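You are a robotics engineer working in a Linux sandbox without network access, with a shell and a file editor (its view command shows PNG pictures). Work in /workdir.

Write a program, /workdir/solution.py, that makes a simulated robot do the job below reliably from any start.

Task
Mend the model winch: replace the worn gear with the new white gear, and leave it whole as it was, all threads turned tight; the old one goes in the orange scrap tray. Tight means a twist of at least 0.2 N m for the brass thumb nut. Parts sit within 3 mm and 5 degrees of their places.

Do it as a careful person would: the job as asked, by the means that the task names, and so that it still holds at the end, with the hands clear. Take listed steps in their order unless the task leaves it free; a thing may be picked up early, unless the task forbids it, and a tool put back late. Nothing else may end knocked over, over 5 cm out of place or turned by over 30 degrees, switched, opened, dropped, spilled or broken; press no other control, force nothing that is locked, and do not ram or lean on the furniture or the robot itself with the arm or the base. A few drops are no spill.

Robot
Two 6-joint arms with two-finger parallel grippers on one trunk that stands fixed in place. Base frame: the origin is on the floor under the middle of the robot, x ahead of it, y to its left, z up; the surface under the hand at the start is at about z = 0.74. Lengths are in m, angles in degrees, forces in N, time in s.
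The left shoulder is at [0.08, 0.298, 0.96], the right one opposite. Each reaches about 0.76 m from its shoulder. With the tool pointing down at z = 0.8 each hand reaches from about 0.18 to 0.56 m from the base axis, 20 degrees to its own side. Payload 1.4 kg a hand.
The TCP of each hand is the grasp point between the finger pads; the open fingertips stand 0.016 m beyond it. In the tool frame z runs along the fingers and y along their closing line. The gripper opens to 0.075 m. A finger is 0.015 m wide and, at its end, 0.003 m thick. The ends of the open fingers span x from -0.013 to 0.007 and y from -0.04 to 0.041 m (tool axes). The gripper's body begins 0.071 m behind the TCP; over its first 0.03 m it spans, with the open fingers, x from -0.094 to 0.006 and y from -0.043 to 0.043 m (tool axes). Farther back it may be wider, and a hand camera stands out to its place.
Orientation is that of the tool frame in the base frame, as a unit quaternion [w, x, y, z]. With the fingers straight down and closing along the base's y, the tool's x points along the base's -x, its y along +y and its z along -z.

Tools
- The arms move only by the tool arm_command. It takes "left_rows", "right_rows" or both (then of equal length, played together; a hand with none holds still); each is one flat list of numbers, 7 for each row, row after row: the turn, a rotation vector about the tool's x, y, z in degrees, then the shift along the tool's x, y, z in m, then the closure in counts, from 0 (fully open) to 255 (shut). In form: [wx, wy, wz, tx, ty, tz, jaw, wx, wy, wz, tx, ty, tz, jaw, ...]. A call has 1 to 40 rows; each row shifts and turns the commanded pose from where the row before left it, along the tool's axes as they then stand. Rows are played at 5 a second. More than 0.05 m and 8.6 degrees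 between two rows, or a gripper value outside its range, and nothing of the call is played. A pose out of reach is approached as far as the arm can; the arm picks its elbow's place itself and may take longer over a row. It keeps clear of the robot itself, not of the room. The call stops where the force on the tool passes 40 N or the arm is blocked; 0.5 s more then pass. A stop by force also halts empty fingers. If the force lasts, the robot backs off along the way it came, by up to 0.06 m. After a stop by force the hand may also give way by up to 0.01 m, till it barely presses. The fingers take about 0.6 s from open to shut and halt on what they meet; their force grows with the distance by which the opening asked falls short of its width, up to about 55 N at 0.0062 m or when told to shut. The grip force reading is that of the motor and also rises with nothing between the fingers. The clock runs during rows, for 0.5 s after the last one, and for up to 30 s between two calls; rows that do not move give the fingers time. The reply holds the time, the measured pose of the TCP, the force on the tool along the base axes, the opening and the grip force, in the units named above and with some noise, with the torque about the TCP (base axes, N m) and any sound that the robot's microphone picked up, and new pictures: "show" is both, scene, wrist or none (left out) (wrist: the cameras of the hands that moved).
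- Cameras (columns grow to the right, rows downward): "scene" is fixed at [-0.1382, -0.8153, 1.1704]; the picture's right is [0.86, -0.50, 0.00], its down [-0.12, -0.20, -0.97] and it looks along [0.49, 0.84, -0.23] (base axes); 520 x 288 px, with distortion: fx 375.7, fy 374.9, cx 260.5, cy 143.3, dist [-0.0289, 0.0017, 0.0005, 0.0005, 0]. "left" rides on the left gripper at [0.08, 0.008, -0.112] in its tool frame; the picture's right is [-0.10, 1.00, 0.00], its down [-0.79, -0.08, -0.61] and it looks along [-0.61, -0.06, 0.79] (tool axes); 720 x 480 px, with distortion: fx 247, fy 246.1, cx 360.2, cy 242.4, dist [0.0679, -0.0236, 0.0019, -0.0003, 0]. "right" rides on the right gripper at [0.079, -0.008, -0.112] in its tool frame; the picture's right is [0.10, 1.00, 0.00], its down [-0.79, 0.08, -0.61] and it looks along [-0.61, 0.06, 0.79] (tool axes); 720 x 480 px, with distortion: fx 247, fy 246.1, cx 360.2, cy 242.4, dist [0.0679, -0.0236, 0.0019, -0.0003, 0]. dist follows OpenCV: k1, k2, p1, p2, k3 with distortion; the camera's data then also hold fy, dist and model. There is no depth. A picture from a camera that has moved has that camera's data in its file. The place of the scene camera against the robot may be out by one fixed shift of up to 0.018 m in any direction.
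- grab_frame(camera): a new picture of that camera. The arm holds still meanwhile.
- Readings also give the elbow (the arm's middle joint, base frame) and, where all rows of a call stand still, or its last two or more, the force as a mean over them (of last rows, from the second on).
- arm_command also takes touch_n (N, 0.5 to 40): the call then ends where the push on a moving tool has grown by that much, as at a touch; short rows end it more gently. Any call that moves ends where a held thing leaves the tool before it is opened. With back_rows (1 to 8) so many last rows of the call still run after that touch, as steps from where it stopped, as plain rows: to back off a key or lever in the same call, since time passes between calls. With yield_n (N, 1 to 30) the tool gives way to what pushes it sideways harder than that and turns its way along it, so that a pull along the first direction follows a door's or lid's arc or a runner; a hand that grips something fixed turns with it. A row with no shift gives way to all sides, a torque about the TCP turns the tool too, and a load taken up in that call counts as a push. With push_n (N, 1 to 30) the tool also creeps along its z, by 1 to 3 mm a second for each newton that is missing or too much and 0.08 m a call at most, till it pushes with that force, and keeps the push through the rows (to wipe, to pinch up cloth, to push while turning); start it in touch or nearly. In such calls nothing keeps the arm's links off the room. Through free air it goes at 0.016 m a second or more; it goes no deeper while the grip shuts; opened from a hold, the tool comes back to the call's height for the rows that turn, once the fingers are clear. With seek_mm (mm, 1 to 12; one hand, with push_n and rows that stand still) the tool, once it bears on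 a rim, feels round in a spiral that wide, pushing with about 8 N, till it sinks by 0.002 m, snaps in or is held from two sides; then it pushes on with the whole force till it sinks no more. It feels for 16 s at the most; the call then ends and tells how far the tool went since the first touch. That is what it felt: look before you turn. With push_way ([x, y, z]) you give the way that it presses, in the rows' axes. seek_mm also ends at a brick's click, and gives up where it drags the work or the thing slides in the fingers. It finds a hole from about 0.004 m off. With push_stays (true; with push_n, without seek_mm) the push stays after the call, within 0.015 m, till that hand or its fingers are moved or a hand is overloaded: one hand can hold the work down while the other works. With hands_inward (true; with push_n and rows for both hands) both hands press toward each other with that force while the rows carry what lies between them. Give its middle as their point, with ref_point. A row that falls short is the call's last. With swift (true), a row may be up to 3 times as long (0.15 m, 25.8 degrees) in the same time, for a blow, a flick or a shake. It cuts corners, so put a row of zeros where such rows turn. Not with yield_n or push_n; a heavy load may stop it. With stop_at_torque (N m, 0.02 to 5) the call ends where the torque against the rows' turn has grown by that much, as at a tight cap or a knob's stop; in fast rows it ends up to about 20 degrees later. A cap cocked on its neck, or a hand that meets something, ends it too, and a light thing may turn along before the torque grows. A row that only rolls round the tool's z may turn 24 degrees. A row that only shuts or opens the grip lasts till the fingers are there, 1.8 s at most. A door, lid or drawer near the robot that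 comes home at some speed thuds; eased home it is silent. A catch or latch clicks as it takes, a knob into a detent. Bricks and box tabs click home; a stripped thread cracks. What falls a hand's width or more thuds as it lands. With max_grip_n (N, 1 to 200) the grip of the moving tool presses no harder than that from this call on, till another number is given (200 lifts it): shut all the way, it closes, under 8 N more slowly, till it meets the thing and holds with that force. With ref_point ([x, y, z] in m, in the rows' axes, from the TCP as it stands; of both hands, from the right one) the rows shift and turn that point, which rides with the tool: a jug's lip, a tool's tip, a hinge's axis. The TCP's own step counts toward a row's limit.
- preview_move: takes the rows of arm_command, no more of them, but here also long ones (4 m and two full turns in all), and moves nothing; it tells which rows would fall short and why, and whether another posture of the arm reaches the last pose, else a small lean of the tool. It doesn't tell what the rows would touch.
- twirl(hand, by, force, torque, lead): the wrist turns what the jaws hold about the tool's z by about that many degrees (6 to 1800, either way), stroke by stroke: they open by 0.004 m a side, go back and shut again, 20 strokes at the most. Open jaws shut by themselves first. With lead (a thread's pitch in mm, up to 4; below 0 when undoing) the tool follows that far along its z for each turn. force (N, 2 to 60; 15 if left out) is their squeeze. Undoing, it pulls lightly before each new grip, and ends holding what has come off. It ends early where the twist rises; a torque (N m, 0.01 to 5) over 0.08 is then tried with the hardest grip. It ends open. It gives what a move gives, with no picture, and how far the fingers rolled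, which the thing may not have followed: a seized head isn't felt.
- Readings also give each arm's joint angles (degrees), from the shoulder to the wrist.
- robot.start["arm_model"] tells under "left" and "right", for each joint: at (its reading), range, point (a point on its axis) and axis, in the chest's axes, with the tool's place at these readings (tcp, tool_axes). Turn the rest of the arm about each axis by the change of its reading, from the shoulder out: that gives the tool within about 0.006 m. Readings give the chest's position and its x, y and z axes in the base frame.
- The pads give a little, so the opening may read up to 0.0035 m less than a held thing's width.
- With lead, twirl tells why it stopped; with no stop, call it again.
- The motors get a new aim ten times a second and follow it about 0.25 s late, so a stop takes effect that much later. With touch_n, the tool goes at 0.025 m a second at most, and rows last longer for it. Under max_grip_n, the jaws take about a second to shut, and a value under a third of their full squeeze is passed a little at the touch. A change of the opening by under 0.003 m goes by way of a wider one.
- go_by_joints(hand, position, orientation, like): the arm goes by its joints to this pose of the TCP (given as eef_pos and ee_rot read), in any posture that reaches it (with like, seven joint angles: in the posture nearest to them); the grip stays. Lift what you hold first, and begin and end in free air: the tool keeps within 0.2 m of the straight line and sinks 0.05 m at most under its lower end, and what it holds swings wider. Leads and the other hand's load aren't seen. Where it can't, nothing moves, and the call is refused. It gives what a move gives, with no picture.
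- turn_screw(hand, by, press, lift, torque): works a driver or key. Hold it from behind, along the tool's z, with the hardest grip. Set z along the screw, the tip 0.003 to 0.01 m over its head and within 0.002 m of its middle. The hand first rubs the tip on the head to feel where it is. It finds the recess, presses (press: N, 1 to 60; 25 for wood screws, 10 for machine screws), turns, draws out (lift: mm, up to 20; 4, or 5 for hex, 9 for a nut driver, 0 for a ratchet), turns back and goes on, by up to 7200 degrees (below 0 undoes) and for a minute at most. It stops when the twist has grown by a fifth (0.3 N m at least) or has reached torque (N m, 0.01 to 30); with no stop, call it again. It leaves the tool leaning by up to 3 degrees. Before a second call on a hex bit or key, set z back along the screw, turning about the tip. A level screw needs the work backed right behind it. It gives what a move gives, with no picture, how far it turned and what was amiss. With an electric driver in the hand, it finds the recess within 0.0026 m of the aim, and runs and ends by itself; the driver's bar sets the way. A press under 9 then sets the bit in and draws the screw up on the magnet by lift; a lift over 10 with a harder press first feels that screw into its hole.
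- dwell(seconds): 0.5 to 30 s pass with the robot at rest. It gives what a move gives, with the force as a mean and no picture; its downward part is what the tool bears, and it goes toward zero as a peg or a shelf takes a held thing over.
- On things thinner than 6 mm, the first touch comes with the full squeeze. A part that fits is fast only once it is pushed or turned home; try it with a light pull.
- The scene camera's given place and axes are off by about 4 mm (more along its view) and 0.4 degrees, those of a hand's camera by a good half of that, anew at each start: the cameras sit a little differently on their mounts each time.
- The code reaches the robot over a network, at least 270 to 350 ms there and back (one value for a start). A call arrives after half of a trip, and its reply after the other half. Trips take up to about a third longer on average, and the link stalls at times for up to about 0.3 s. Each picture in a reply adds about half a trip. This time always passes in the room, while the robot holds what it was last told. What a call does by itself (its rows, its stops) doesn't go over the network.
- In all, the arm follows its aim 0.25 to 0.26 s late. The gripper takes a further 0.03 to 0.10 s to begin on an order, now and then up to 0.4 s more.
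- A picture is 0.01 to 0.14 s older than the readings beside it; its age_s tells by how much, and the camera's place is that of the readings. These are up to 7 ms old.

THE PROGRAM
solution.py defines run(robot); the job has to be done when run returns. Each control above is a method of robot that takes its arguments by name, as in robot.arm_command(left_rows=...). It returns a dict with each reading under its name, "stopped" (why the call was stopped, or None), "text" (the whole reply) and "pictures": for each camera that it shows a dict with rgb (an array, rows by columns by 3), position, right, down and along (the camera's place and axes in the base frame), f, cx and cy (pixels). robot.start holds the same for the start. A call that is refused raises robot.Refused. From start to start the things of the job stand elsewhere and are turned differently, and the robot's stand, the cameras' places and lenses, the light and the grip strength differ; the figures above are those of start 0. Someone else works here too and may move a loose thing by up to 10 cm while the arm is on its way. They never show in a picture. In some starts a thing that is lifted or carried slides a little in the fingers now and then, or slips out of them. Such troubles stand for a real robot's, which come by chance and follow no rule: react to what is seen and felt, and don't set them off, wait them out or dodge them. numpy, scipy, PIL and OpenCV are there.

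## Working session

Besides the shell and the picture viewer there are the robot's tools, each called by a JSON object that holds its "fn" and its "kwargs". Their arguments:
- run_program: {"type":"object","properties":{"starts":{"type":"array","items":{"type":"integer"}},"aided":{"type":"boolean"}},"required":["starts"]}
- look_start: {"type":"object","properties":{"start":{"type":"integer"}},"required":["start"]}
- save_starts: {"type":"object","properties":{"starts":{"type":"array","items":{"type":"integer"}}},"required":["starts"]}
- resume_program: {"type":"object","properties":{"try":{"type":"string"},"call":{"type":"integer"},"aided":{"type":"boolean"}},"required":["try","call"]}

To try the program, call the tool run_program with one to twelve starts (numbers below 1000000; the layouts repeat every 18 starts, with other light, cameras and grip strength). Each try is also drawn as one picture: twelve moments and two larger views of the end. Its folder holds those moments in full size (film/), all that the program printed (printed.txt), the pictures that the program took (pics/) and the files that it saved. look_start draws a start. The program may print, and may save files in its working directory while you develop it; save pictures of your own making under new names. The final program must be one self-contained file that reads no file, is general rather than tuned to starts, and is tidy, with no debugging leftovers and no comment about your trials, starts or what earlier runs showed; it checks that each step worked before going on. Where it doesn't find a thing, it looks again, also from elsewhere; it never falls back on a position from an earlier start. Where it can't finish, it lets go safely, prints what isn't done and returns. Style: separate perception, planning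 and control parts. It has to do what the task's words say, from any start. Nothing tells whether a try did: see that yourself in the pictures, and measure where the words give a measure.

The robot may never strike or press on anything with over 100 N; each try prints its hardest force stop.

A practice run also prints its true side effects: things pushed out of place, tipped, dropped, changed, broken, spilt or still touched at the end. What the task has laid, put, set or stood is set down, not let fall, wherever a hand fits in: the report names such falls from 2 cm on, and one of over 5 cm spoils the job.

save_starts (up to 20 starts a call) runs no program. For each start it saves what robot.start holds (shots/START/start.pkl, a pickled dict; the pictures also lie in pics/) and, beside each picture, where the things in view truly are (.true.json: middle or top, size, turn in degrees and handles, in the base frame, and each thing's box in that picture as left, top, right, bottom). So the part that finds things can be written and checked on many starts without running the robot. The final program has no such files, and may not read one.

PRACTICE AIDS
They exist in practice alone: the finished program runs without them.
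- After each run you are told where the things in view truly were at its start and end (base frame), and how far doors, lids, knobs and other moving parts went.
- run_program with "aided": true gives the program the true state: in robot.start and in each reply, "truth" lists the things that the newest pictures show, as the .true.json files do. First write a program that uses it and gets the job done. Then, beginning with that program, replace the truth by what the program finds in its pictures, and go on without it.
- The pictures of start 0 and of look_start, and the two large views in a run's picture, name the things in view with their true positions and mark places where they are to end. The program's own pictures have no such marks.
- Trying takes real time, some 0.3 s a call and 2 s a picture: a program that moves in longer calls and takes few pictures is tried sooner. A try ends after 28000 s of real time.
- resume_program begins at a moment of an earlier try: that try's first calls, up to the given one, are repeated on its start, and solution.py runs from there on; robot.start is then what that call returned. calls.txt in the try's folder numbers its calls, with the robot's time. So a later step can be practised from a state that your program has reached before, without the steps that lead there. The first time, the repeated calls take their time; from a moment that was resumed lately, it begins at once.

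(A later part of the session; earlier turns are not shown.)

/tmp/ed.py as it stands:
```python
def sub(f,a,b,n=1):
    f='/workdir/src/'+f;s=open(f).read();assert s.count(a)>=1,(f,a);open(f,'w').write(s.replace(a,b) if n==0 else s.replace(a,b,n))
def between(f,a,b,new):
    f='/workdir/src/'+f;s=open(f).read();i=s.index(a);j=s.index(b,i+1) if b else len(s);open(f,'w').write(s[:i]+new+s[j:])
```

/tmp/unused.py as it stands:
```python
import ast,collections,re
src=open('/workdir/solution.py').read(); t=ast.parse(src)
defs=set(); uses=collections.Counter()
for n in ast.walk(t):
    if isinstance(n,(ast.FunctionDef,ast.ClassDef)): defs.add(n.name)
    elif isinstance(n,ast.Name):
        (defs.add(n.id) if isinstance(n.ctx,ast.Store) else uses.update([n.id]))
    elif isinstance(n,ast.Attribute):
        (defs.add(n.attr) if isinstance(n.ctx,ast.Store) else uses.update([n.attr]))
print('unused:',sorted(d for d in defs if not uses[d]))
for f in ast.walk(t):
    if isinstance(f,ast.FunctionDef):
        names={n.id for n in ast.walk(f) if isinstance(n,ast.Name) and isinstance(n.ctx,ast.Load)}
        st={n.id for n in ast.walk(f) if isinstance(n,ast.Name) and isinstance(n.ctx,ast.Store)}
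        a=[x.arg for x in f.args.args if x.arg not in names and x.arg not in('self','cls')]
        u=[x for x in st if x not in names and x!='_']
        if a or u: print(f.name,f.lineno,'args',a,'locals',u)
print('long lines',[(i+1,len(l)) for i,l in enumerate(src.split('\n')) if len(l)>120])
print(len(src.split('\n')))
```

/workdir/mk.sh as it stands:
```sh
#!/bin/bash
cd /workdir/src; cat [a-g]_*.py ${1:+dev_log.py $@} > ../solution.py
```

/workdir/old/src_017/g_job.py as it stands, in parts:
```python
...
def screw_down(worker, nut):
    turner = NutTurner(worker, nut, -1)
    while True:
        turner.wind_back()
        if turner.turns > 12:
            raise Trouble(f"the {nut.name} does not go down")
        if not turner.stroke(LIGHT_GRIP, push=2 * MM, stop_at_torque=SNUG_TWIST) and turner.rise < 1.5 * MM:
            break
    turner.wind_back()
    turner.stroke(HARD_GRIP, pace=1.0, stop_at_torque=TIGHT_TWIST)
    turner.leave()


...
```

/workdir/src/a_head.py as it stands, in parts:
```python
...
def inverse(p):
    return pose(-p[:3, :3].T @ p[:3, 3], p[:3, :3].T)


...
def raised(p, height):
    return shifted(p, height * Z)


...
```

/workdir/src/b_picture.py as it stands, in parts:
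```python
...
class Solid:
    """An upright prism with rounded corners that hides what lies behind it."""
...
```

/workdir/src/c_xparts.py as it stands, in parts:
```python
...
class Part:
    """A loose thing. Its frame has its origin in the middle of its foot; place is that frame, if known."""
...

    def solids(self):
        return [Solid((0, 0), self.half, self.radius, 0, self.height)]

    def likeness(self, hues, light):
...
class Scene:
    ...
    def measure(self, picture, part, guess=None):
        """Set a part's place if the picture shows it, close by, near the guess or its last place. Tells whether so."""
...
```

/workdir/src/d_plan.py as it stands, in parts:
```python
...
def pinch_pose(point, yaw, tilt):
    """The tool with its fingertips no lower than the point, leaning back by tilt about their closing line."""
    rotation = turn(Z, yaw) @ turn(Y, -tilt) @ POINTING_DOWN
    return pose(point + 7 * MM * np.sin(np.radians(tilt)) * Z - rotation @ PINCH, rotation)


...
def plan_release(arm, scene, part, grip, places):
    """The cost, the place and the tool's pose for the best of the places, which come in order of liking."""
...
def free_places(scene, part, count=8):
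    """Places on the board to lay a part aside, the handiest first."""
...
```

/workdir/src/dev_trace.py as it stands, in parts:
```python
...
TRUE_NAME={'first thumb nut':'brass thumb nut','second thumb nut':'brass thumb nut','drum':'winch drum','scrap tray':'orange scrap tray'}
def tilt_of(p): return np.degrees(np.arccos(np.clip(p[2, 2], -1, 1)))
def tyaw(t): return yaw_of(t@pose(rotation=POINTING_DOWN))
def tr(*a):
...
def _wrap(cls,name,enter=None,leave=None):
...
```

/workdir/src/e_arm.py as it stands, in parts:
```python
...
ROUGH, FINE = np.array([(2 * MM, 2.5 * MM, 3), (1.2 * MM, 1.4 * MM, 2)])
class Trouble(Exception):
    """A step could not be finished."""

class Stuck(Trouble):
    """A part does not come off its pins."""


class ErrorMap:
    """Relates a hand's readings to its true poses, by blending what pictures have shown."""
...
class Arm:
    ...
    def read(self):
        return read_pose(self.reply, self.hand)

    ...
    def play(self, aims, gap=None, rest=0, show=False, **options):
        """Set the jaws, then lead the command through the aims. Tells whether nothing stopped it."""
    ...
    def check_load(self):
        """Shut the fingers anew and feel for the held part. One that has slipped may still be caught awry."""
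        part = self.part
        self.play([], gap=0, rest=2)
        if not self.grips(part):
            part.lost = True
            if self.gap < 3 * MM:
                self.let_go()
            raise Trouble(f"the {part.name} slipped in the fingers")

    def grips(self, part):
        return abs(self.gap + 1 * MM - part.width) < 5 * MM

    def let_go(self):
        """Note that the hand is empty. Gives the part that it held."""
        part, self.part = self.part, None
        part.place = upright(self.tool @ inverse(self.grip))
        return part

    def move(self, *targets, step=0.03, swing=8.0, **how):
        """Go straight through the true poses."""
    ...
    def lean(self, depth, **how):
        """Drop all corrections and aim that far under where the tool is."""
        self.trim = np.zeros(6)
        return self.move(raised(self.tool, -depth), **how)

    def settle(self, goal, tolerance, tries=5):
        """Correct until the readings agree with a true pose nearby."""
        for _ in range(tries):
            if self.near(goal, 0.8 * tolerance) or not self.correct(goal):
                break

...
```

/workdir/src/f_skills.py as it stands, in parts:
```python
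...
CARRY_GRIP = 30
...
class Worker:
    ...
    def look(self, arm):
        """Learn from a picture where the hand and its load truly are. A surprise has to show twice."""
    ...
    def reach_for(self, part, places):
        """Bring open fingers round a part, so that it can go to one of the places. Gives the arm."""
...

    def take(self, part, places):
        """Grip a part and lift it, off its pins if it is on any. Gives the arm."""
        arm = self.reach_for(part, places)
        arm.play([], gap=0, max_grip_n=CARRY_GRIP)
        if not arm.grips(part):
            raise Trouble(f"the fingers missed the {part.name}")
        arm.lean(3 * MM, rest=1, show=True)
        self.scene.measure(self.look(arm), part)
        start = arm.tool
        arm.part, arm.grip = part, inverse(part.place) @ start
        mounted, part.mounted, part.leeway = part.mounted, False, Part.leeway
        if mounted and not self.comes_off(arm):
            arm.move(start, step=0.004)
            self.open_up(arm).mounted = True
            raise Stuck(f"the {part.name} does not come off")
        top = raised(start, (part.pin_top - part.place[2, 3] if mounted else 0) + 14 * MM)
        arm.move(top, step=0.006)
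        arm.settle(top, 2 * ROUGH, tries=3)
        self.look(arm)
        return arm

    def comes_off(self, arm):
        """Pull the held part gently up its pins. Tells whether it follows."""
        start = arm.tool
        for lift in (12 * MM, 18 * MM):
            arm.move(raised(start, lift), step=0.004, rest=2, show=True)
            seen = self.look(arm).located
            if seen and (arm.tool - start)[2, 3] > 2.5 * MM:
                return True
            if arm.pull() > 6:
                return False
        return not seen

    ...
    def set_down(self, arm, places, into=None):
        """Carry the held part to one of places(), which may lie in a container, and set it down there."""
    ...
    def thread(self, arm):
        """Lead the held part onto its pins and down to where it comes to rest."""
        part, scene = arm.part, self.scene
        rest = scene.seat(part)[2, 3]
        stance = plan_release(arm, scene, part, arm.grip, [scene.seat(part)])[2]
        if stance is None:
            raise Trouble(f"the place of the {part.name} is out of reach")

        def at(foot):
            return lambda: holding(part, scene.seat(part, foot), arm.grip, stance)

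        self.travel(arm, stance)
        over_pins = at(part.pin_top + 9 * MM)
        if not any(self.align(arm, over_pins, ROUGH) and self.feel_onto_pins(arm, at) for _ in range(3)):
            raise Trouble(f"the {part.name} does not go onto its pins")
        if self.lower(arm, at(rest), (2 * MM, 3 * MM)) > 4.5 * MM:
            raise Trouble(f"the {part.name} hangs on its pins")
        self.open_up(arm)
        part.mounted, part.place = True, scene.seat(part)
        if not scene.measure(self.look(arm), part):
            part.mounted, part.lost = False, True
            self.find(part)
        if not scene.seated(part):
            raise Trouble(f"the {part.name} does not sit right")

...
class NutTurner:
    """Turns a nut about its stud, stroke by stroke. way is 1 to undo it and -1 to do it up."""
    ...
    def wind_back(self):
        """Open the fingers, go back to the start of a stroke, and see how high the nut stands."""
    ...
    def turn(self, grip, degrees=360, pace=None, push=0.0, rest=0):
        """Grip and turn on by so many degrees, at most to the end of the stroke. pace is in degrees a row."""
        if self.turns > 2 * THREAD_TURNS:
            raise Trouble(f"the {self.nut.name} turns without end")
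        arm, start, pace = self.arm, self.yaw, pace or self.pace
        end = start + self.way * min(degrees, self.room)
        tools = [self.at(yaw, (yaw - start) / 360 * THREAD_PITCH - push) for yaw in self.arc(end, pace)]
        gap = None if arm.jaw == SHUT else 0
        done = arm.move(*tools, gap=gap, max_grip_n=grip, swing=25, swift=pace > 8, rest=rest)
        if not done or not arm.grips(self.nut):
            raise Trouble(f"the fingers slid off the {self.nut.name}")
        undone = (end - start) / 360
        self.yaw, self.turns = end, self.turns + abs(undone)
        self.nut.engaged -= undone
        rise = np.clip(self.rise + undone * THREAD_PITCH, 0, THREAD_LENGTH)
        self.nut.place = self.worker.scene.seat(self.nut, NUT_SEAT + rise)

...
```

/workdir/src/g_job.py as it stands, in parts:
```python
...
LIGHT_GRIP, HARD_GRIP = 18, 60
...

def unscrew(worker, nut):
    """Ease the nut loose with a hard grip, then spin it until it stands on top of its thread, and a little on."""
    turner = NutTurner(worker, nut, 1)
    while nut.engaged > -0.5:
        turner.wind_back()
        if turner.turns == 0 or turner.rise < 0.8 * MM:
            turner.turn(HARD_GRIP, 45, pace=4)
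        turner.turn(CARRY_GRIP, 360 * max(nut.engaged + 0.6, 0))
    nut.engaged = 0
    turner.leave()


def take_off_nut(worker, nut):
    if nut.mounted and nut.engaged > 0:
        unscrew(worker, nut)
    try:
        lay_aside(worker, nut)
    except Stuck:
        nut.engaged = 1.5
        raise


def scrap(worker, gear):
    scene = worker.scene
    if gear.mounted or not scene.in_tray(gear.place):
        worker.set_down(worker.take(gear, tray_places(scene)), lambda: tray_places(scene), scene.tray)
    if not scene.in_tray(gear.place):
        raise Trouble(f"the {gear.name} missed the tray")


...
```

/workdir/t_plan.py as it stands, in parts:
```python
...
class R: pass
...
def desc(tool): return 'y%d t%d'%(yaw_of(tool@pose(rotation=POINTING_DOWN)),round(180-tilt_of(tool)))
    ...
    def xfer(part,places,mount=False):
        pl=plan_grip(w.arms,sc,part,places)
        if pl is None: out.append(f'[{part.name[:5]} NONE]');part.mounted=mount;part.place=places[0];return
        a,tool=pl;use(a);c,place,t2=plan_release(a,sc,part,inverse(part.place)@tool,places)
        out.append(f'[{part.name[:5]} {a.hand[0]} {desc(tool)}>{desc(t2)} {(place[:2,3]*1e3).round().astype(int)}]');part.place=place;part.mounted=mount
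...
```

{"fn": "resume_program", "kwargs": {"try": "028_start148", "call": 103, "aided": true}}

```text
start 148: the program ran to its end; ended at 279 s after 25 calls; force stops 0; side effects: wn nut0 is still touched; picture: runs/033_start148/film.png
truly, at the start (base frame, m): white gear middle [0.443, 0.06, 0.765], turned -81.0 degrees; winch drum middle [0.53, 0.119, 0.798], turned -90.0 degrees; bearing bar middle [0.53, 0.135, 0.823], turned -90.0 degrees; brass thumb nut middle [0.53, 0.197, 0.834], turned -90.0 degrees; brass thumb nut middle [0.53, 0.073, 0.834], turned -90.0 degrees; worn gear middle [0.53, 0.152, 0.789], turned -90.0 degrees; orange scrap tray top [0.545, -0.065, 0.757], turned -90.0 degrees; orange scrap tray middle [0.545, -0.065, 0.763], turned -90.0 degrees; folded club t-shirt middle [0.49, -0.263, 0.771], turned -89.0 degrees; winch repair board middle [0.49, 0.135, 0.75], turned -90.0 degrees; folded club t-shirt middle [0.498, -0.258, 0.75], turned -91.0 degrees; winch housing middle [0.53, 0.135, 0.796], turned -90.0 degrees
truly, at the end (base frame, m): white gear middle [0.443, 0.06, 0.765], turned -81.0 degrees; winch drum middle [0.53, 0.119, 0.798], turned -90.0 degrees; bearing bar middle [0.53, 0.135, 0.823], turned -90.0 degrees; brass thumb nut middle [0.531, 0.198, 0.841], turned -9.0 degrees; brass thumb nut middle [0.53, 0.073, 0.834], turned -90.0 degrees; worn gear middle [0.53, 0.152, 0.789], turned -90.0 degrees; winch housing middle [0.53, 0.135, 0.796], turned -90.0 degrees; winch repair board middle [0.49, 0.135, 0.75], turned -90.0 degrees; winch leaflet middle [0.77, 0.312, 0.873], turned -96.0 degrees; orange scrap tray middle [0.545, -0.065, 0.763], turned -90.0 degrees; teal club t-shirt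 middle [0.804, -0.056, 0.775], its own corners (two of the hem, then the upper outer ends) [[0.83, -0.099, 0.741], [0.793, -0.06, 0.741], [0.829, 0.054, 0.741], [0.838, -0.027, 0.741]], the middle of its top edge [0.823, -0.033, 0.806], 16% lying open; folded club t-shirt middle [0.49, -0.263, 0.771], turned -89.0 degrees; folded club t-shirt middle [0.498, -0.258, 0.75], turned -91.0 degrees
8, 0.2034, 0.853] [11.4, 58.0, 0.0, 46.1, 72.8, 76.3, -81.4] [-0.8, 0.3, -1.3] 0.0451 [0.529, 0.197, 0.84] -46.0 0
back 256.0 [0.5383, 0.2068, 0.8385] [11.4, 55.5, 0.0, 53.9, 71.8, 76.2, -94.8] [3.1, -0.2, -0.5] 0.0449 [0.529, 0.197, 0.84] -46.0 0
grip 258.1 [0.5316, 0.2047, 0.8451] [11.6, 54.7, 0.0, 53.9, 73.6, 75.7, -94.9] [-4.2, 0.9, 0.6] 0.0252 [0.529, 0.197, 0.841] -48.0 0
still 259.4 [0.5316, 0.2034, 0.8457] [11.7, 54.7, 0.0, 53.8, 73.7, 75.7, -94.8] [-0.9, 0.6, 0.0] 0.0252 [0.529, 0.197, 0.841] -48.0 0
still 260.7 [0.5316, 0.2034, 0.8457] [11.7, 54.7, 0.0, 53.8, 73.7, 75.7, -94.8] [-1.3, 1.0, -0.1] 0.0252 [0.529, 0.197, 0.841] -48.0 0
still 261.9 [0.5316, 0.2034, 0.8457] [11.7, 54.8, 0.0, 53.8, 73.7, 75.7, -94.8] [-0.6, 0.0, 0.3] 0.0252 [0.529, 0.197, 0.841] -48.0 1
still 263.2 [0.5316, 0.2034, 0.8457] [11.7, 54.8, 0.0, 53.7, 73.7, 75.7, -94.8] [-1.1, 0.7, 0.3] 0.0252 [0.529, 0.197, 0.841] -48.0 1
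0 264.5 [0.5306, 0.203, 0.8472] [11.8, 58.4, 0.0, 46.6, 77.2, 75.8, -81.0] [-4.5, 0.5, 0.7] 0.0252 [0.53, 0.197, 0.842] -35.0 3
still 265.7 [0.5311, 0.2033, 0.8474] [11.7, 58.4, 0.0, 46.6, 77.1, 75.8, -81.1] [-0.8, 1.1, 0.9] 0.0252 [0.53, 0.197, 0.842] -35.0 3
still 267.0 [0.5311, 0.2033, 0.8474] [11.7, 58.4, 0.0, 46.6, 77.1, 75.8, -81.1] [-1.1, 0.3, 0.6] 0.0252 [0.53, 0.197, 0.842] -35.0 3
still 268.2 [0.5311, 0.2033, 0.8474] [11.7, 58.4, 0.0, 46.6, 77.1, 75.8, -81.1] [-0.7, -0.4, 1.0] 0.0252 [0.53, 0.197, 0.842] -35.0 3
1 269.5 [0.5271, 0.2049, 0.8441] [11.4, 63.8, 0.0, 37.5, 82.4, 76.0, -67.8] [-3.9, 0.5, 0.4] 0.0252 [0.53, 0.197, 0.842] -22.0 7
still 270.7 [0.5317, 0.2039, 0.8481] [11.4, 63.6, 0.0, 36.8, 82.0, 76.0, -67.6] [3.0, 0.2, 1.7] 0.0253 [0.53, 0.197, 0.841] -22.0 7
still 272.0 [0.5317, 0.2039, 0.8481] [11.4, 63.6, 0.0, 36.8, 82.0, 76.0, -67.6] [1.9, -1.0, 1.8] 0.0253 [0.53, 0.197, 0.841] -22.0 7
still 273.3 [0.5317, 0.2039, 0.848] [11.4, 63.6, 0.0, 36.8, 82.0, 76.0, -67.6] [2.3, 0.2, 1.8] 0.0253 [0.53, 0.197, 0.841] -22.0 7
2 274.5 [0.5211, 0.2071, 0.8385] [10.8, 71.4, 0.0, 24.5, 89.8, 76.2, -54.2] [-3.7, 1.8, -1.4] 0.0252 [0.532, 0.197, 0.842] -9.0 9
still 275.8 [0.5283, 0.2051, 0.8427] [10.9, 71.6, 0.0, 22.8, 89.3, 76.2, -54.2] [4.3, -1.1, 3.2] 0.0252 [0.531, 0.198, 0.842] -9.0 8
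still 277.0 [0.5369, 0.2034, 0.8499] [10.9, 70.6, 0.0, 22.7, 87.8, 76.2, -54.2] [3.6, -0.4, 4.7] 0.0252 [0.531, 0.198, 0.841] -9.0 7
still 278.4 [0.5369, 0.2034, 0.8499] [10.9, 70.6, 0.0, 22.8, 87.8, 76.2, -54.2] [3.9, -1.0, 4.0] 0.0252 [0.531, 0.198, 0.841] -9.0 7
```

```bash
cd /workdir; sed -n 1,60p runs/028_start148/calls.txt | tr '\n' ';'; cat > solution.py <<'E'
def show(tag,r):
    T=r.get('truth') or []
    n=[t for t in T if 'nut' in t['name']]
    n=max(n,key=lambda t:t['centre'][1]) if n else {}
    h=[(t['centre'],t['tilt']) for t in T if 'housing' in t['name']]
    print(tag,r['time_s'],r['left_eef_pos'],r['left_ft_force'],r['left_finger_gap'],n.get('centre'),n.get('tilt'),h)
def run(robot):
    show('start',robot.start)
    show('grip',robot.arm_command(left_rows=[0,0,0,0,0,0,255],max_grip_n=30,show='wrist'))
    for k in range(6):
        show(k,robot.arm_command(left_rows=[0,0,0,0,0,-.003,255]*2+[0,0,0,0,0,0,255]*2,max_grip_n=30,show='wrist'))
E
grep -l "does not come off" runs/*/printed.txt
```

```text
1 6.1 s arm_command;2 12.8 s arm_command;3 14.4 s arm_command;4 16.9 s arm_command;5 22.4 s arm_command;6 28.7 s arm_command;7 30.3 s arm_command;8 32.5 s arm_command;9 38.2 s arm_command;10 43.3 s arm_command;11 45.0 s arm_command;12 46.1 s arm_command;13 46.4 s grab_frame;14 48.0 s arm_command;15 49.0 s arm_command;16 50.1 s arm_command;17 51.2 s arm_command;18 52.4 s arm_command;19 52.8 s grab_frame;20 54.1 s arm_command;21 54.4 s grab_frame;22 55.8 s arm_command;23 56.1 s grab_frame;24 60.1 s arm_command;25 64.3 s arm_command;26 68.7 s arm_command;27 69.8 s arm_command;28 70.9 s arm_command;29 71.2 s grab_frame;30 75.1 s arm_command;31 79.2 s arm_command;32 83.5 s arm_command;33 84.5 s arm_command;34 85.9 s arm_command;35 86.3 s grab_frame;36 92.8 s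 arm_command;37 97.2 s arm_command;38 98.2 s arm_command;39 99.3 s arm_command;40 99.7 s grab_frame;41 101.0 s arm_command;42 101.4 s grab_frame;43 108.1 s arm_command;44 112.4 s arm_command;45 113.4 s arm_command;46 114.5 s arm_command;47 114.9 s grab_frame;48 121.4 s arm_command;49 125.7 s arm_command;50 126.8 s arm_command;51 127.8 s arm_command;52 128.2 s grab_frame;53 134.9 s arm_command;54 139.2 s arm_command;55 140.3 s arm_command;56 141.3 s arm_command;57 141.9 s grab_frame;58 148.4 s arm_command;59 152.7 s arm_command;60 153.8 s arm_command;runs/017_start4/printed.txt
runs/020_start25/printed.txt
runs/020_start27/printed.txt
runs/020_start32/printed.txt
runs/020_start34/printed.txt
```

{"fn": "resume_program", "kwargs": {"try": "028_start148", "call": 42, "aided": true}}

```text
start 148: the program ran to its end; ended at 115 s after 7 calls; force stops 0; side effects: wn bar is still touched; wn nut0 is still touched; picture: runs/034_start148/film.png
truly, at the start (base frame, m): white gear middle [0.443, 0.06, 0.765], turned -81.0 degrees; winch drum middle [0.53, 0.119, 0.798], turned -90.0 degrees; bearing bar middle [0.53, 0.135, 0.823], turned -90.0 degrees; brass thumb nut middle [0.53, 0.197, 0.834], turned -90.0 degrees; brass thumb nut middle [0.53, 0.073, 0.834], turned -90.0 degrees; worn gear middle [0.53, 0.152, 0.789], turned -90.0 degrees; orange scrap tray top [0.545, -0.065, 0.757], turned -90.0 degrees; orange scrap tray middle [0.545, -0.065, 0.763], turned -90.0 degrees; folded club t-shirt middle [0.49, -0.263, 0.771], turned -89.0 degrees; winch repair board middle [0.49, 0.135, 0.75], turned -90.0 degrees; folded club t-shirt middle [0.498, -0.258, 0.75], turned -91.0 degrees; winch housing middle [0.53, 0.135, 0.796], turned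 -90.0 degrees
truly, at the end (base frame, m): white gear middle [0.443, 0.06, 0.765], turned -81.0 degrees; winch drum middle [0.53, 0.119, 0.799], turned -90.0 degrees; bearing bar middle [0.531, 0.135, 0.825], turned -90.0 degrees; brass thumb nut middle [0.531, 0.197, 0.837], turned 60.0 degrees; brass thumb nut middle [0.531, 0.073, 0.835], turned -90.0 degrees; worn gear middle [0.53, 0.152, 0.791], turned -90.0 degrees; winch housing middle [0.53, 0.136, 0.798], turned -90.0 degrees; winch repair board middle [0.49, 0.135, 0.75], turned -90.0 degrees; winch leaflet middle [0.77, 0.312, 0.873], turned -96.0 degrees; orange scrap tray middle [0.545, -0.065, 0.763], turned -90.0 degrees; teal club t-shirt middle [0.804, -0.056, 0.775], its own corners (two of the hem, then the upper outer ends) [[0.83, -0.099, 0.741], [0.793, -0.06, 0.741], [0.829, 0.054, 0.741], [0.838, -0.027, 0.741]], the middle of its top edge [0.823, -0.033, 0.806], 16% lying open; folded club t-shirt middle [0.49, -0.263, 0.771], turned -89.0 degrees; folded club t-shirt middle [0.498, -0.258, 0.75], turned -91.0 degrees
start 101.4 [0.5315, 0.2025, 0.8453] [0.7, -0.6, -0.6] 0.045 [0.53, 0.197, 0.836] 0 [([0.53, 0.135, 0.796], 0)]
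grip 103.4 [0.5316, 0.2032, 0.8426] [-4.0, -0.6, 0.7] 0.0252 [0.53, 0.198, 0.836] 0 [([0.53, 0.136, 0.796], 0)]
0 105.3 [0.5317, 0.2031, 0.8431] [-1.6, -0.1, -2.7] 0.0252 [0.53, 0.198, 0.836] 0 [([0.53, 0.136, 0.797], 0)]
1 107.1 [0.5319, 0.2036, 0.8434] [-1.2, -0.8, -4.2] 0.0246 [0.53, 0.198, 0.836] 0 [([0.53, 0.136, 0.797], 0)]
2 109.0 [0.532, 0.2037, 0.8437] [-0.8, -0.6, -6.1] 0.0246 [0.53, 0.198, 0.836] 0 [([0.53, 0.136, 0.797], 0)]
3 110.9 [0.5325, 0.2037, 0.8439] [-1.0, -1.5, -7.1] 0.0246 [0.531, 0.198, 0.836] 1 [([0.53, 0.136, 0.797], 1)]
4 112.7 [0.533, 0.2037, 0.845] [-0.8, -2.3, -8.4] 0.0246 [0.531, 0.198, 0.837] 1 [([0.53, 0.136, 0.797], 1)]
5 114.6 [0.5338, 0.2033, 0.8458] [0.0, -3.2, -11.1] 0.0246 [0.531, 0.197, 0.837] 1 [([0.53, 0.136, 0.798], 1)]
```

```bash
cd /workdir; grep -B8 -A3 "does not come off" runs/020_start25/trace.txt | cut -c1-220 | head -40; python3 - <<'E'
import glob,re
n=[0,0]
for f in glob.glob('runs/02[24]*/trace.txt'):
    L=open(f).read().split('\n')
    for i,l in enumerate(L):
        if ' look ' in l and re.search(r'gap 2[45]\.',l) and i+1<len(L) and '= measure' in L[i+1] and re.search('first|second',L[i+1]):
            n['True' in L[i+1]]+=1
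print(n)
E
```

```text
275 586s  look l (-1.9 -12.5 52.6) y-80 t16 gap 65.5 F[1.3, 0.0, 0.1] M-0.01 fit 200/238  jump 1.3mm 0.3d
275 586s  = measure True drum (-0.4 -16.5 24.2) y-0.1 t0.0 true(0 -16 25 y-90 t0) 72/90
277 587s  look l (-1.5 -12.0 51.6) y-80 t16 gap 65.5 F[2.7, -0.2, 0.0] M0.00 fit 206/238  jump 1.1mm 0.1d
277 587s  = measure True drum (-0.5 -16.5 24.2) y-0.1 t0.0 true(0 -16 25 y-90 t0) 71/91
277 587s  = align [0.77 0.59 0.33] of [1.2 1.4 2. ]
279 591s  look l (-1.5 -11.6 49.2) y-80 t16 gap 45.7 F[-1.3, 0.1, 0.4] M0.00 fit 207/229  jump 2.6mm 0.2d
279 591s  = measure True drum (-0.5 -16.5 24.3) y-0.1 t0.0 true(-1 -17 25 y-90 t0) 51/56
280 594s  look l (-1.5 -11.6 52.1) y-80 t16 gap 45.7 F[0.8, -0.3, -0.4] M0.01 fit 210/229  jump 0.6mm 0.1d drum (-0.6 -16.5 27.1) y-0.1 t0.1 true(-1 -17 28 y-90 t0) 67/84 68/85 68/85
284 600s  TROUBLE the drum does not come off
284 600s free_hands 
284 600s take drum
284 600s  travel left (-0.2 -17.3 51.8) y90 t0
--
297 620s  look l (-0.1 -16.0 48.7) y90 t0 gap 65.9 F[-1.3, -0.4, 0.5] M0.00 fit 230/256  jump 0.8mm 0.2d
297 620s  = measure True drum (-0.4 -16.7 24.0) y0.0 t0.0 true(-1 -17 25 y-90 t0) 64/80
301 624s  look l (-1.0 -17.2 50.6) y90 t0 gap 65.9 F[-3.8, 1.0, -0.5] M-0.01 fit 230/259  jump 0.9mm 0.1d
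301 624s  = measure True drum (-0.4 -16.7 24.0) y0.1 t0.0 true(-1 -17 25 y-90 t0) 65/81
301 624s  = align [0.73 0.39 0.11] of [1.2 1.4 2. ]
303 628s  look l (-0.6 -17.0 50.6) y90 t0 gap 46.4 F[1.7, -0.4, 2.0] M0.03 fit 188/217  jump 0.5mm 0.3d
303 628s  = measure True drum (-0.4 -16.8 24.3) y0.0 t0.0 true(-1 -16 25 y-91 t0) 40/46
304 630s  look l (-0.6 -17.0 53.5) y90 t0 gap 46.4 F[0.9, -0.3, -1.4] M-0.01 fit 185/218  jump 0.9mm 0.1d drum (-0.5 -16.9 27.2) y0.0 t0.1 true(-1 -16 28 y-91 t0) 45/59 42/60 54/62
308 637s  TROUBLE the drum does not come off
308 637s free_hands 
308 637s take drum
308 637s  travel left (-0.2 -18.7 50.9) y90 t0
[5, 102]
```

```bash
cd /workdir; python3 - <<'E'
import glob,re
out=[]
for f in sorted(glob.glob('runs/02[24]*/trace.txt')):
    L=open(f).read().split('\n');way=None;last=None
    for l in L+['STEP']:
        m=re.search(r'__init__ (\w+) thumb nut (-?1)',l)
        if m or 'STEP' in l:
            if way==-1 and last: out.append((last,f[5:16]))
            way=int(m.group(2)) if m else None;last=None
        m=re.search(r'= turn .* turns ([\d.]+)',l)
        if m: last=float(m.group(1))
print(len(out));print(sorted(out))
E
grep -A40 "__init__ first thumb nut -1" runs/024_start72/trace.txt | cut -c1-170 | head -30
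```

```text
24
[(6.11, '022_start61'), (6.12, '022_start56'), (6.12, '022_start56'), (6.12, '022_start58'), (6.12, '022_start59'), (6.12, '022_start64'), (6.13, '022_start54'), (6.13, '022_start55'), (6.13, '022_start57'), (6.13, '022_start57'), (6.13, '022_start60'), (6.13, '022_start60'), (6.13, '022_start62'), (6.13, '022_start62'), (6.13, '022_start65'), (6.14, '022_start55'), (6.14, '022_start59'), (6.14, '022_start64'), (6.14, '022_start65'), (6.15, '022_start63'), (6.17, '022_start54'), (6.17, '022_start61'), (6.17, '022_start63'), (6.18, '022_start58')]
```

```bash
cd /workdir; cat t_plan.py; cat > /tmp/e1.py <<'E'
exec(open('/tmp/ed.py').read())
between('f_skills.py','    def take(self, part, places):','    def comes_off(self, arm):','''    def take(self, part, places):
        """Grip a part and lift it. Gives the arm."""
        arm = self.reach_for(part, places)
        arm.play([], gap=0, max_grip_n=CARRY_GRIP)
        if not arm.grips(part):
            part.lose()
            raise Trouble(f"the fingers missed the {part.name}")
        if not self.lift(arm, part):
            raise Trouble(f"the {part.name} does not come off")
        return arm

    def lift(self, arm, part):
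        """Lift the part that the fingers grip, off its pins if it is on any. Tells whether it came."""
        arm.lean(3 * MM, rest=1, show=True)
        self.scene.measure(self.look(arm), part)
        start = arm.tool
        arm.part, arm.grip = part, inverse(part.place) @ start
        mounted, part.mounted, part.leeway = part.mounted, False, Part.leeway
        if mounted and not self.comes_off(arm):
            arm.move(start, step=0.004)
            arm.let_go().mounted = True
            return False
        top = raised(start, (part.pin_top - part.place[2, 3] if mounted else 0) + 14 * MM)
        arm.move(top, step=0.006)
        arm.settle(top, 2 * ROUGH, tries=3)
        self.look(arm)
        return True

''')
sub('f_skills.py','''            part.mounted, part.lost = False, True
''','''            part.lose()
''')
sub('f_skills.py','''        if not done or not arm.grips(self.nut):
''','''        if not done or not arm.grips(self.nut):
            self.nut.lose()
''')
sub('f_skills.py','''        self.nut.engaged -= undone
''','''        self.nut.engaged = max(self.nut.engaged - undone, 0)
''')
sub('c_xparts.py','''    def solids(self):
        return [Solid((0, 0), self.half, self.radius, 0, self.height)]
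''','''    def lose(self):
        """Note that it has to be looked for."""
        self.mounted, self.lost = False, True

    def solids(self):
        return [Solid((0, 0), self.half, self.radius, 0, self.height)]
''')
sub('e_arm.py','''class Stuck(Trouble):
    """A part does not come off its pins."""


''','')
sub('e_arm.py','''            part.lost = True
''','''            part.lose()
''')
between('g_job.py','def unscrew(worker, nut):','def scrap(worker, gear):','''def unscrew(worker, nut):
    """Ease the nut loose with a hard grip, then spin it until it can be lifted off. Gives the arm that holds it.

    Past the end of its thread it rises with the hand and might topple if let go, so it comes off in the same grip.
    """
    turner = NutTurner(worker, nut, 1)
    while nut.engaged > 0.1 or turner.turns == 0 or not worker.lift(turner.arm, nut):
        turner.wind_back()
        if turner.turns == 0 or turner.rise < 0.8 * MM:
            turner.turn(HARD_GRIP, 45, pace=4)
        turner.turn(CARRY_GRIP, 360 * (nut.engaged + 0.2))
    return turner.arm


def take_off_nut(worker, nut):
    if nut.mounted:
        worker.set_down(unscrew(worker, nut), lambda: free_places(worker.scene, nut))


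''')
E
python3 /tmp/e1.py; ./mk.sh; python3 /tmp/unused.py; grep -n "lost" solution.py
```

```text
import pickle,json,time,sys,glob
exec(''.join(open(f).read() for f in sorted(glob.glob('src/[a-g]_*.py'))))
np.set_printoptions(precision=1,suppress=True,linewidth=160)
class R: pass
def things(s):
    T={}
    for c in ('left','right','scene'):
        for t in json.load(open(f'shots/{s}/pics/000_{c}.true.json'))['things']:
            if 'centre' in t: T[t['name']]=t
    return T
def desc(tool): return 'y%d t%d'%(yaw_of(tool@pose(rotation=POINTING_DOWN)),round(180-tilt_of(tool)))
for s in map(int,sys.argv[1:]):
    r=R();r.start=pickle.load(open(f'shots/{s}/start.pkl','rb'));T=things(s);O=np.array(T['winch housing']['centre']);O[2]=.753
    t0=time.time();w=Worker(r);w.get_bearings();sc=w.scene;out=[f'{s} {O[:2].round(3).tolist()} views {[h[0] for h in w.views]}']
    for part,name in ((sc.white,'white gear'),(sc.tray,'orange scrap tray')):
        if name not in T: out.append('NO TRUTH '+name);part.place=pose((.07,-.05,0));continue
        c=np.array(T[name]['centre'])-O;c[2]=0
        L=[l for p in w.views.values() for l in sc.leads(p,part)]
        out.append('%s %s leads %s'%(name[:5],(c[:2]*1e3).round(),[int(np.linalg.norm(l[:3,3]-c)*1e3) for l in L]))
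        part.place=pose(c,turn(Z,T[name]['yaw']))
    def use(a):
        for b in w.arms: b.parked=b is not a
    def xfer(part,places,mount=False):
        pl=plan_grip(w.arms,sc,part,places)
        if pl is None: out.append(f'[{part.name[:5]} NONE]');part.mounted=mount;part.place=places[0];return
        a,tool=pl;use(a);c,place,t2=plan_release(a,sc,part,inverse(part.place)@tool,places)
        out.append(f'[{part.name[:5]} {a.hand[0]} {desc(tool)}>{desc(t2)} {(place[:2,3]*1e3).round().astype(int)}]');part.place=place;part.mounted=mount
    for n in sc.nuts:
        a,tilt,lo,hi=plan_strokes(w.arms,n.place);use(a);out.append(f'<{a.hand[0]} t{tilt} {hi-lo}>')
        n.place=raised(n.place,6*MM);xfer(n,free_places(sc,n))
    xfer(sc.bar,free_places(sc,sc.bar));xfer(sc.drum,free_places(sc,sc.drum));xfer(sc.worn,tray_places(sc))
    for p in (sc.white,sc.drum,sc.bar): xfer(p,[sc.seat(p)],True)
    for n in sc.nuts: xfer(n,[sc.seat(n)],True)
    print(' '.join(out),'%.0fs'%(time.time()-t0),flush=True)
unused: ['_', '__init__']
likeness 584 args ['light'] locals []
long lines []
1838
571:        self.mounted, self.seen, self.lost = home is not None, False, False
579:        self.mounted, self.lost = False, True
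805:                               if part.place is not None and not part.lost and part is not without
869:            part.lost = False
873:        """As measure, but also farther from its last place; a lost part may also have dropped onto its pins."""
874:        if part.lost and part.home is not None:
884:        near = [(other, other.place) for other in self.parts if not (other is part or other.mounted or other.lost)
1269:        if aims and self.part is not None and not self.part.lost and (stopped or not self.grips(self.part)):
1631:            if part is not None and not part.lost:
1635:                part.lost, foot = True, (arm.tool @ inverse(arm.grip))[2, 3]
1810:    """Do a step. After a mishap free the hands, find what was lost and begin the step anew."""
1813:            for lost in [other for other in worker.scene.parts if other.lost]:
1814:                worker.find(lost)
```

```bash
cd /workdir; cat > /tmp/e2.py <<'E'
exec(open('/tmp/ed.py').read())
sub('g_job.py','''    while nut.engaged > 0.1 or turner.turns == 0 or not worker.lift(turner.arm, nut):
''','''    while True:
''')
sub('g_job.py','''(nut.engaged + 0.2))
    return turner.arm
''','''(nut.engaged + 0.2))
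        if nut.engaged < 0.1 and worker.lift(turner.arm, nut):
            return turner.arm
''')
E
python3 /tmp/e2.py; ./mk.sh
python3 - <<'E'
s=open('t_plan.py').read()
s=s.replace("def desc(tool)","def tilt_of(p): return np.degrees(np.arccos(np.clip(p[2, 2], -1, 1)))\ndef desc(tool)")
s=s.replace("n.place=raised(n.place,6*MM);xfer(n,free_places(sc,n))","""n.place=raised(n.place,6*MM);g=inverse(n.place)@pinch_pose(n.place[:3,3]+n.tip_height*Z,lo,tilt);n.mounted=False
        c,place,t2=plan_release(a,sc,n,g,free_places(sc,n));out.append('REL %.2f %s %s'%(c,None if t2 is None else desc(t2),None if t2 is None else (place[:2,3]*1e3).round().astype(int)));n.place=place""")
open('t_plan2.py','w').write(s)
E
nproc; (for g in "0 1 2 3 4 5 6 7 8" "9 10 11 12 13 14 15 16 17" "22 25 35 40 43 53 127 148 45678"; do OMP_NUM_THREADS=1 python3 t_plan2.py $g > /tmp/tp_${g%% *}.txt 2>&1 & done; wait); cat /tmp/tp_*.txt | sed -E 's/views.*leads \[[^]]*\] </</; s/\[beari.*\[first/ … [first/' | cut -c1-230; grep -c NONE /tmp/tp_*.txt
```

```text
2
0 [0.48, 0.135] <l t0 230> REL 0.03 y14 t0 [-59 129] <l t8 225> REL 0.15 y-40 t8 [-123 -119]  … [first l y9 t8>y-9 t8 [-1 62]] [secon l y-40 t16>y-29 t16 [ -1 -62]] 7s
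1 [0.48, 0.135] <l t0 235> REL 0.08 y39 t0 [-35 129] <l t8 225> REL 0.01 y-40 t8 [-91 -95]  … [first l y9 t8>y-9 t8 [-1 62]] [secon l y-60 t0>y-129 t0 [ -1 -62]] 7s
2 [0.48, 0.135] <l t0 230> REL 0.09 y44 t0 [-35 129] <l t8 225> REL 0.22 y-90 t8 [-75   1]  … [first l y9 t8>y-10 t8 [ 0 62]] [secon l y-90 t0>y69 t0 [  0 -62]] 8s
3 [0.48, 0.185] <l t0 230> REL 0.01 y9 t0 [-59 129] <l t0 235> REL 0.18 y-130 t0 [ -99 -119]  … [first l y9 t0>y-10 t0 [ 0 62]] [secon l y-10 t8>y-20 t8 [  0 -62]] 6s
4 [0.53, 0.135] <l t24 160> REL 0.01 y0 t24 [-35 129] <l t32 120> REL 0.00 y-35 t32 [ -67 -143]  … [first l y9 t16>y-10 t16 [ 0 62]] [secon l y-40 t24>y-20 t24 [  0 -62]] 10s
5 [0.43, 0.035] <l t0 235> REL 0.12 y44 t0 [-35 129] <r t0 230> REL 0.09 y89 t0 [-91 -95]  … [first l y39 t0>y-29 t0 [-1 62]] [secon l y-50 t16>y-39 t16 [ -1 -62]] 7s
6 [0.43, 0.085] <l t0 230> REL 0.05 y14 t0 [-59 129] <l t8 220> REL 0.02 y-35 t8 [ -83 -111]  … [first l y9 t0>y-19 t0 [-1 62]] [secon l y-40 t8>y-39 t8 [  0 -62]] 7s
7 [0.53, 0.185] <l t8 225> REL 0.05 y9 t8 [-35 129] <l t24 150> REL 0.01 y-25 t24 [-99 -95]  … [first l y39 t0>y89 t0 [ 0 62]] [secon l y-40 t16>y-20 t16 [  0 -62]] 8s
8 [0.43, 0.085] <l t0 235> REL 0.05 y9 t0 [-59 129] <l t8 225> REL 0.00 y-50 t8 [ -67 -127]  … [first l y9 t0>y-19 t0 [-1 63]] [secon l y-50 t8>y-29 t8 [ -1 -61]] 8s
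22 [0.53, 0.135] <l t16 165> REL 0.03 y4 t16 [-35 129] <l t32 130> REL 0.01 y-40 t32 [ -67 -143]  … [first l y9 t16>y-10 t16 [ 0 62]] [secon l y-40 t24>y-30 t24 [  0 -62]] 9s
25 [0.53, 0.185] <l t8 225> REL 0.05 y9 t8 [-35 129] <l t24 140> REL 0.00 y-30 t24 [-99 -95]  … [first l y9 t16>y-10 t16 [ 0 62]] [secon l y-40 t16>y-20 t16 [  0 -62]] 8s
35 [0.48, -0.015] <l t16 170> REL 0.05 y-44 t16 [-59 129] <r t8 225> REL 0.07 y-5 t8 [ -67 -127]  … [first l y-50 t16>y-30 t16 [ 0 62]] [secon r y-20 t0>y-70 t0 [  0 -62]] 9s
40 [0.53, 0.135] <l t16 165> REL 0.02 y5 t16 [-35 129] <l t32 130> REL 0.01 y-39 t32 [ -67 -143]  … [first l y9 t16>y-10 t16 [ 0 62]] [secon l y-40 t24>y-20 t24 [  0 -62]] 9s
43 [0.53, 0.185] <l t8 225> REL 0.05 y9 t8 [-35 129] <l t24 150> REL 0.01 y-25 t24 [-99 -95]  … [first l y39 t0>y89 t0 [ 0 62]] [secon l y-40 t16>y-20 t16 [  0 -62]] 9s
53 [0.48, -0.015] <l t16 165> REL 0.05 y-50 t16 [-59 129] <r t8 225> REL 0.05 y-5 t8 [ -67 -127]  … [first l y-50 t16>y-29 t16 [-2 63]] [secon r y-20 t0>y-69 t0 [ -1 -61]] 9s
127 [0.48, 0.135] <l t0 235> REL 0.08 y39 t0 [-35 129] <l t8 225> REL 0.01 y-40 t8 [-91 -95]  … [first l y9 t8>y-10 t8 [ 0 62]] [secon l y-60 t0>y70 t0 [  0 -62]] 7s
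148 [0.53, 0.135] <l t16 180> REL 0.03 y4 t16 [-35 129] <l t32 130> REL 0.00 y-40 t32 [ -67 -143]  … [first l y9 t16>y-10 t16 [ 0 62]] [secon l y-40 t24>y-30 t24 [  0 -62]] 9s
45678 [0.38, 0.135] <l t0 235> REL 0.10 y44 t0 [-35 129] <l t0 230> REL 0.02 y-40 t0 [ -67 -127]  … [first l y39 t0>y-9 t0 [-1 62]] [secon l y-40 t0>y-29 t0 [ -1 -62]] 5s
9 [0.48, 0.135] <l t0 235> REL 0.08 y39 t0 [-35 129] <l t8 225> REL 0.00 y-40 t8 [ -67 -127]  … [first l y39 t0>y-50 t0 [ 0 62]] [secon l y-40 t8>y-30 t8 [  0 -62]] 8s
10 [0.43, 0.035] <l t0 230> REL 0.07 y14 t0 [-59 129] <r t8 225> REL 0.08 y34 t8 [ -83 -119]  … [first l y9 t0>y-29 t0 [-1 62]] [secon l y-50 t16>y-39 t16 [ -1 -62]] 8s
11 [0.38, 0.085] <l t0 235> REL 0.14 y40 t0 [-35 129] <l t0 230> REL 0.04 y-74 t0 [-123  -95]  … [first l y39 t0>y-20 t0 [-1 62]] [secon l y-80 t0>y-40 t0 [ -1 -62]] 8s
12 [0.38, 0.135] <l t0 235> REL 0.09 y44 t0 [-35 129] <l t0 235> REL 0.02 y-40 t0 [ -67 -127]  … [first l y39 t0>y-9 t0 [-1 62]] [secon l y-40 t0>y-29 t0 [ -1 -62]] 8s
13 [0.43, -0.015] <l t0 230> REL 0.13 y39 t0 [-35 129] <r t0 230> REL 0.05 y-5 t0 [ -43 -135]  … [first l y9 t8>y-29 t8 [ 0 62]] [secon r y0 t0>y-9 t0 [  0 -62]] 9s
14 [0.48, 0.135] <l t0 230> REL 0.03 y15 t0 [-59 129] <l t8 220> REL 0.31 y-44 t8 [-131 -119]  … [first l y9 t8>y-10 t8 [-1 62]] [secon l y-40 t16>y-20 t16 [ -1 -62]] 7s
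15 [0.43, 0.035] <l t0 230> REL 0.07 y15 t0 [-59 129] <l t8 225> REL 0.09 y-84 t8 [ -75 -111]  … [first l y9 t0>y-30 t0 [-1 62]] [secon l y-90 t16>y-40 t16 [ -1 -62]] 9s
16 [0.48, 0.185] <l t0 235> REL 0.16 y4 t0 [ -3 137] <l t8 225> REL 0.00 y-35 t8 [ -83 -111]  … [first l y0 t0>y-10 t0 [ 0 62]] [secon l y-40 t8>y-20 t8 [  0 -62]] 7s
17 [0.48, -0.015] <l t16 180> REL 0.05 y-49 t16 [-59 129] <r t8 225> REL 0.07 y-4 t8 [ -67 -127]  … [first l y-50 t16>y-30 t16 [ 0 62]] [secon r y-20 t0>y-70 t0 [  0 -62]] 7s
/tmp/tp_0.txt:0
/tmp/tp_22.txt:0
/tmp/tp_9.txt:0
```

```bash
cd /workdir; cat > src/dev_short.py <<'E'
_wrap(Worker,'lift',lambda s,a,p:p.name+' engaged %.2f'%getattr(p,'engaged',0),lambda s,o,*_:o)
_steps=steps_of
def steps_of(scene): return _steps(scene)[:4]
E
./mk.sh dev_trace.py dev_short.py; python3 -c "import ast;ast.parse(open('solution.py').read())"
```

```text
(no output)
```

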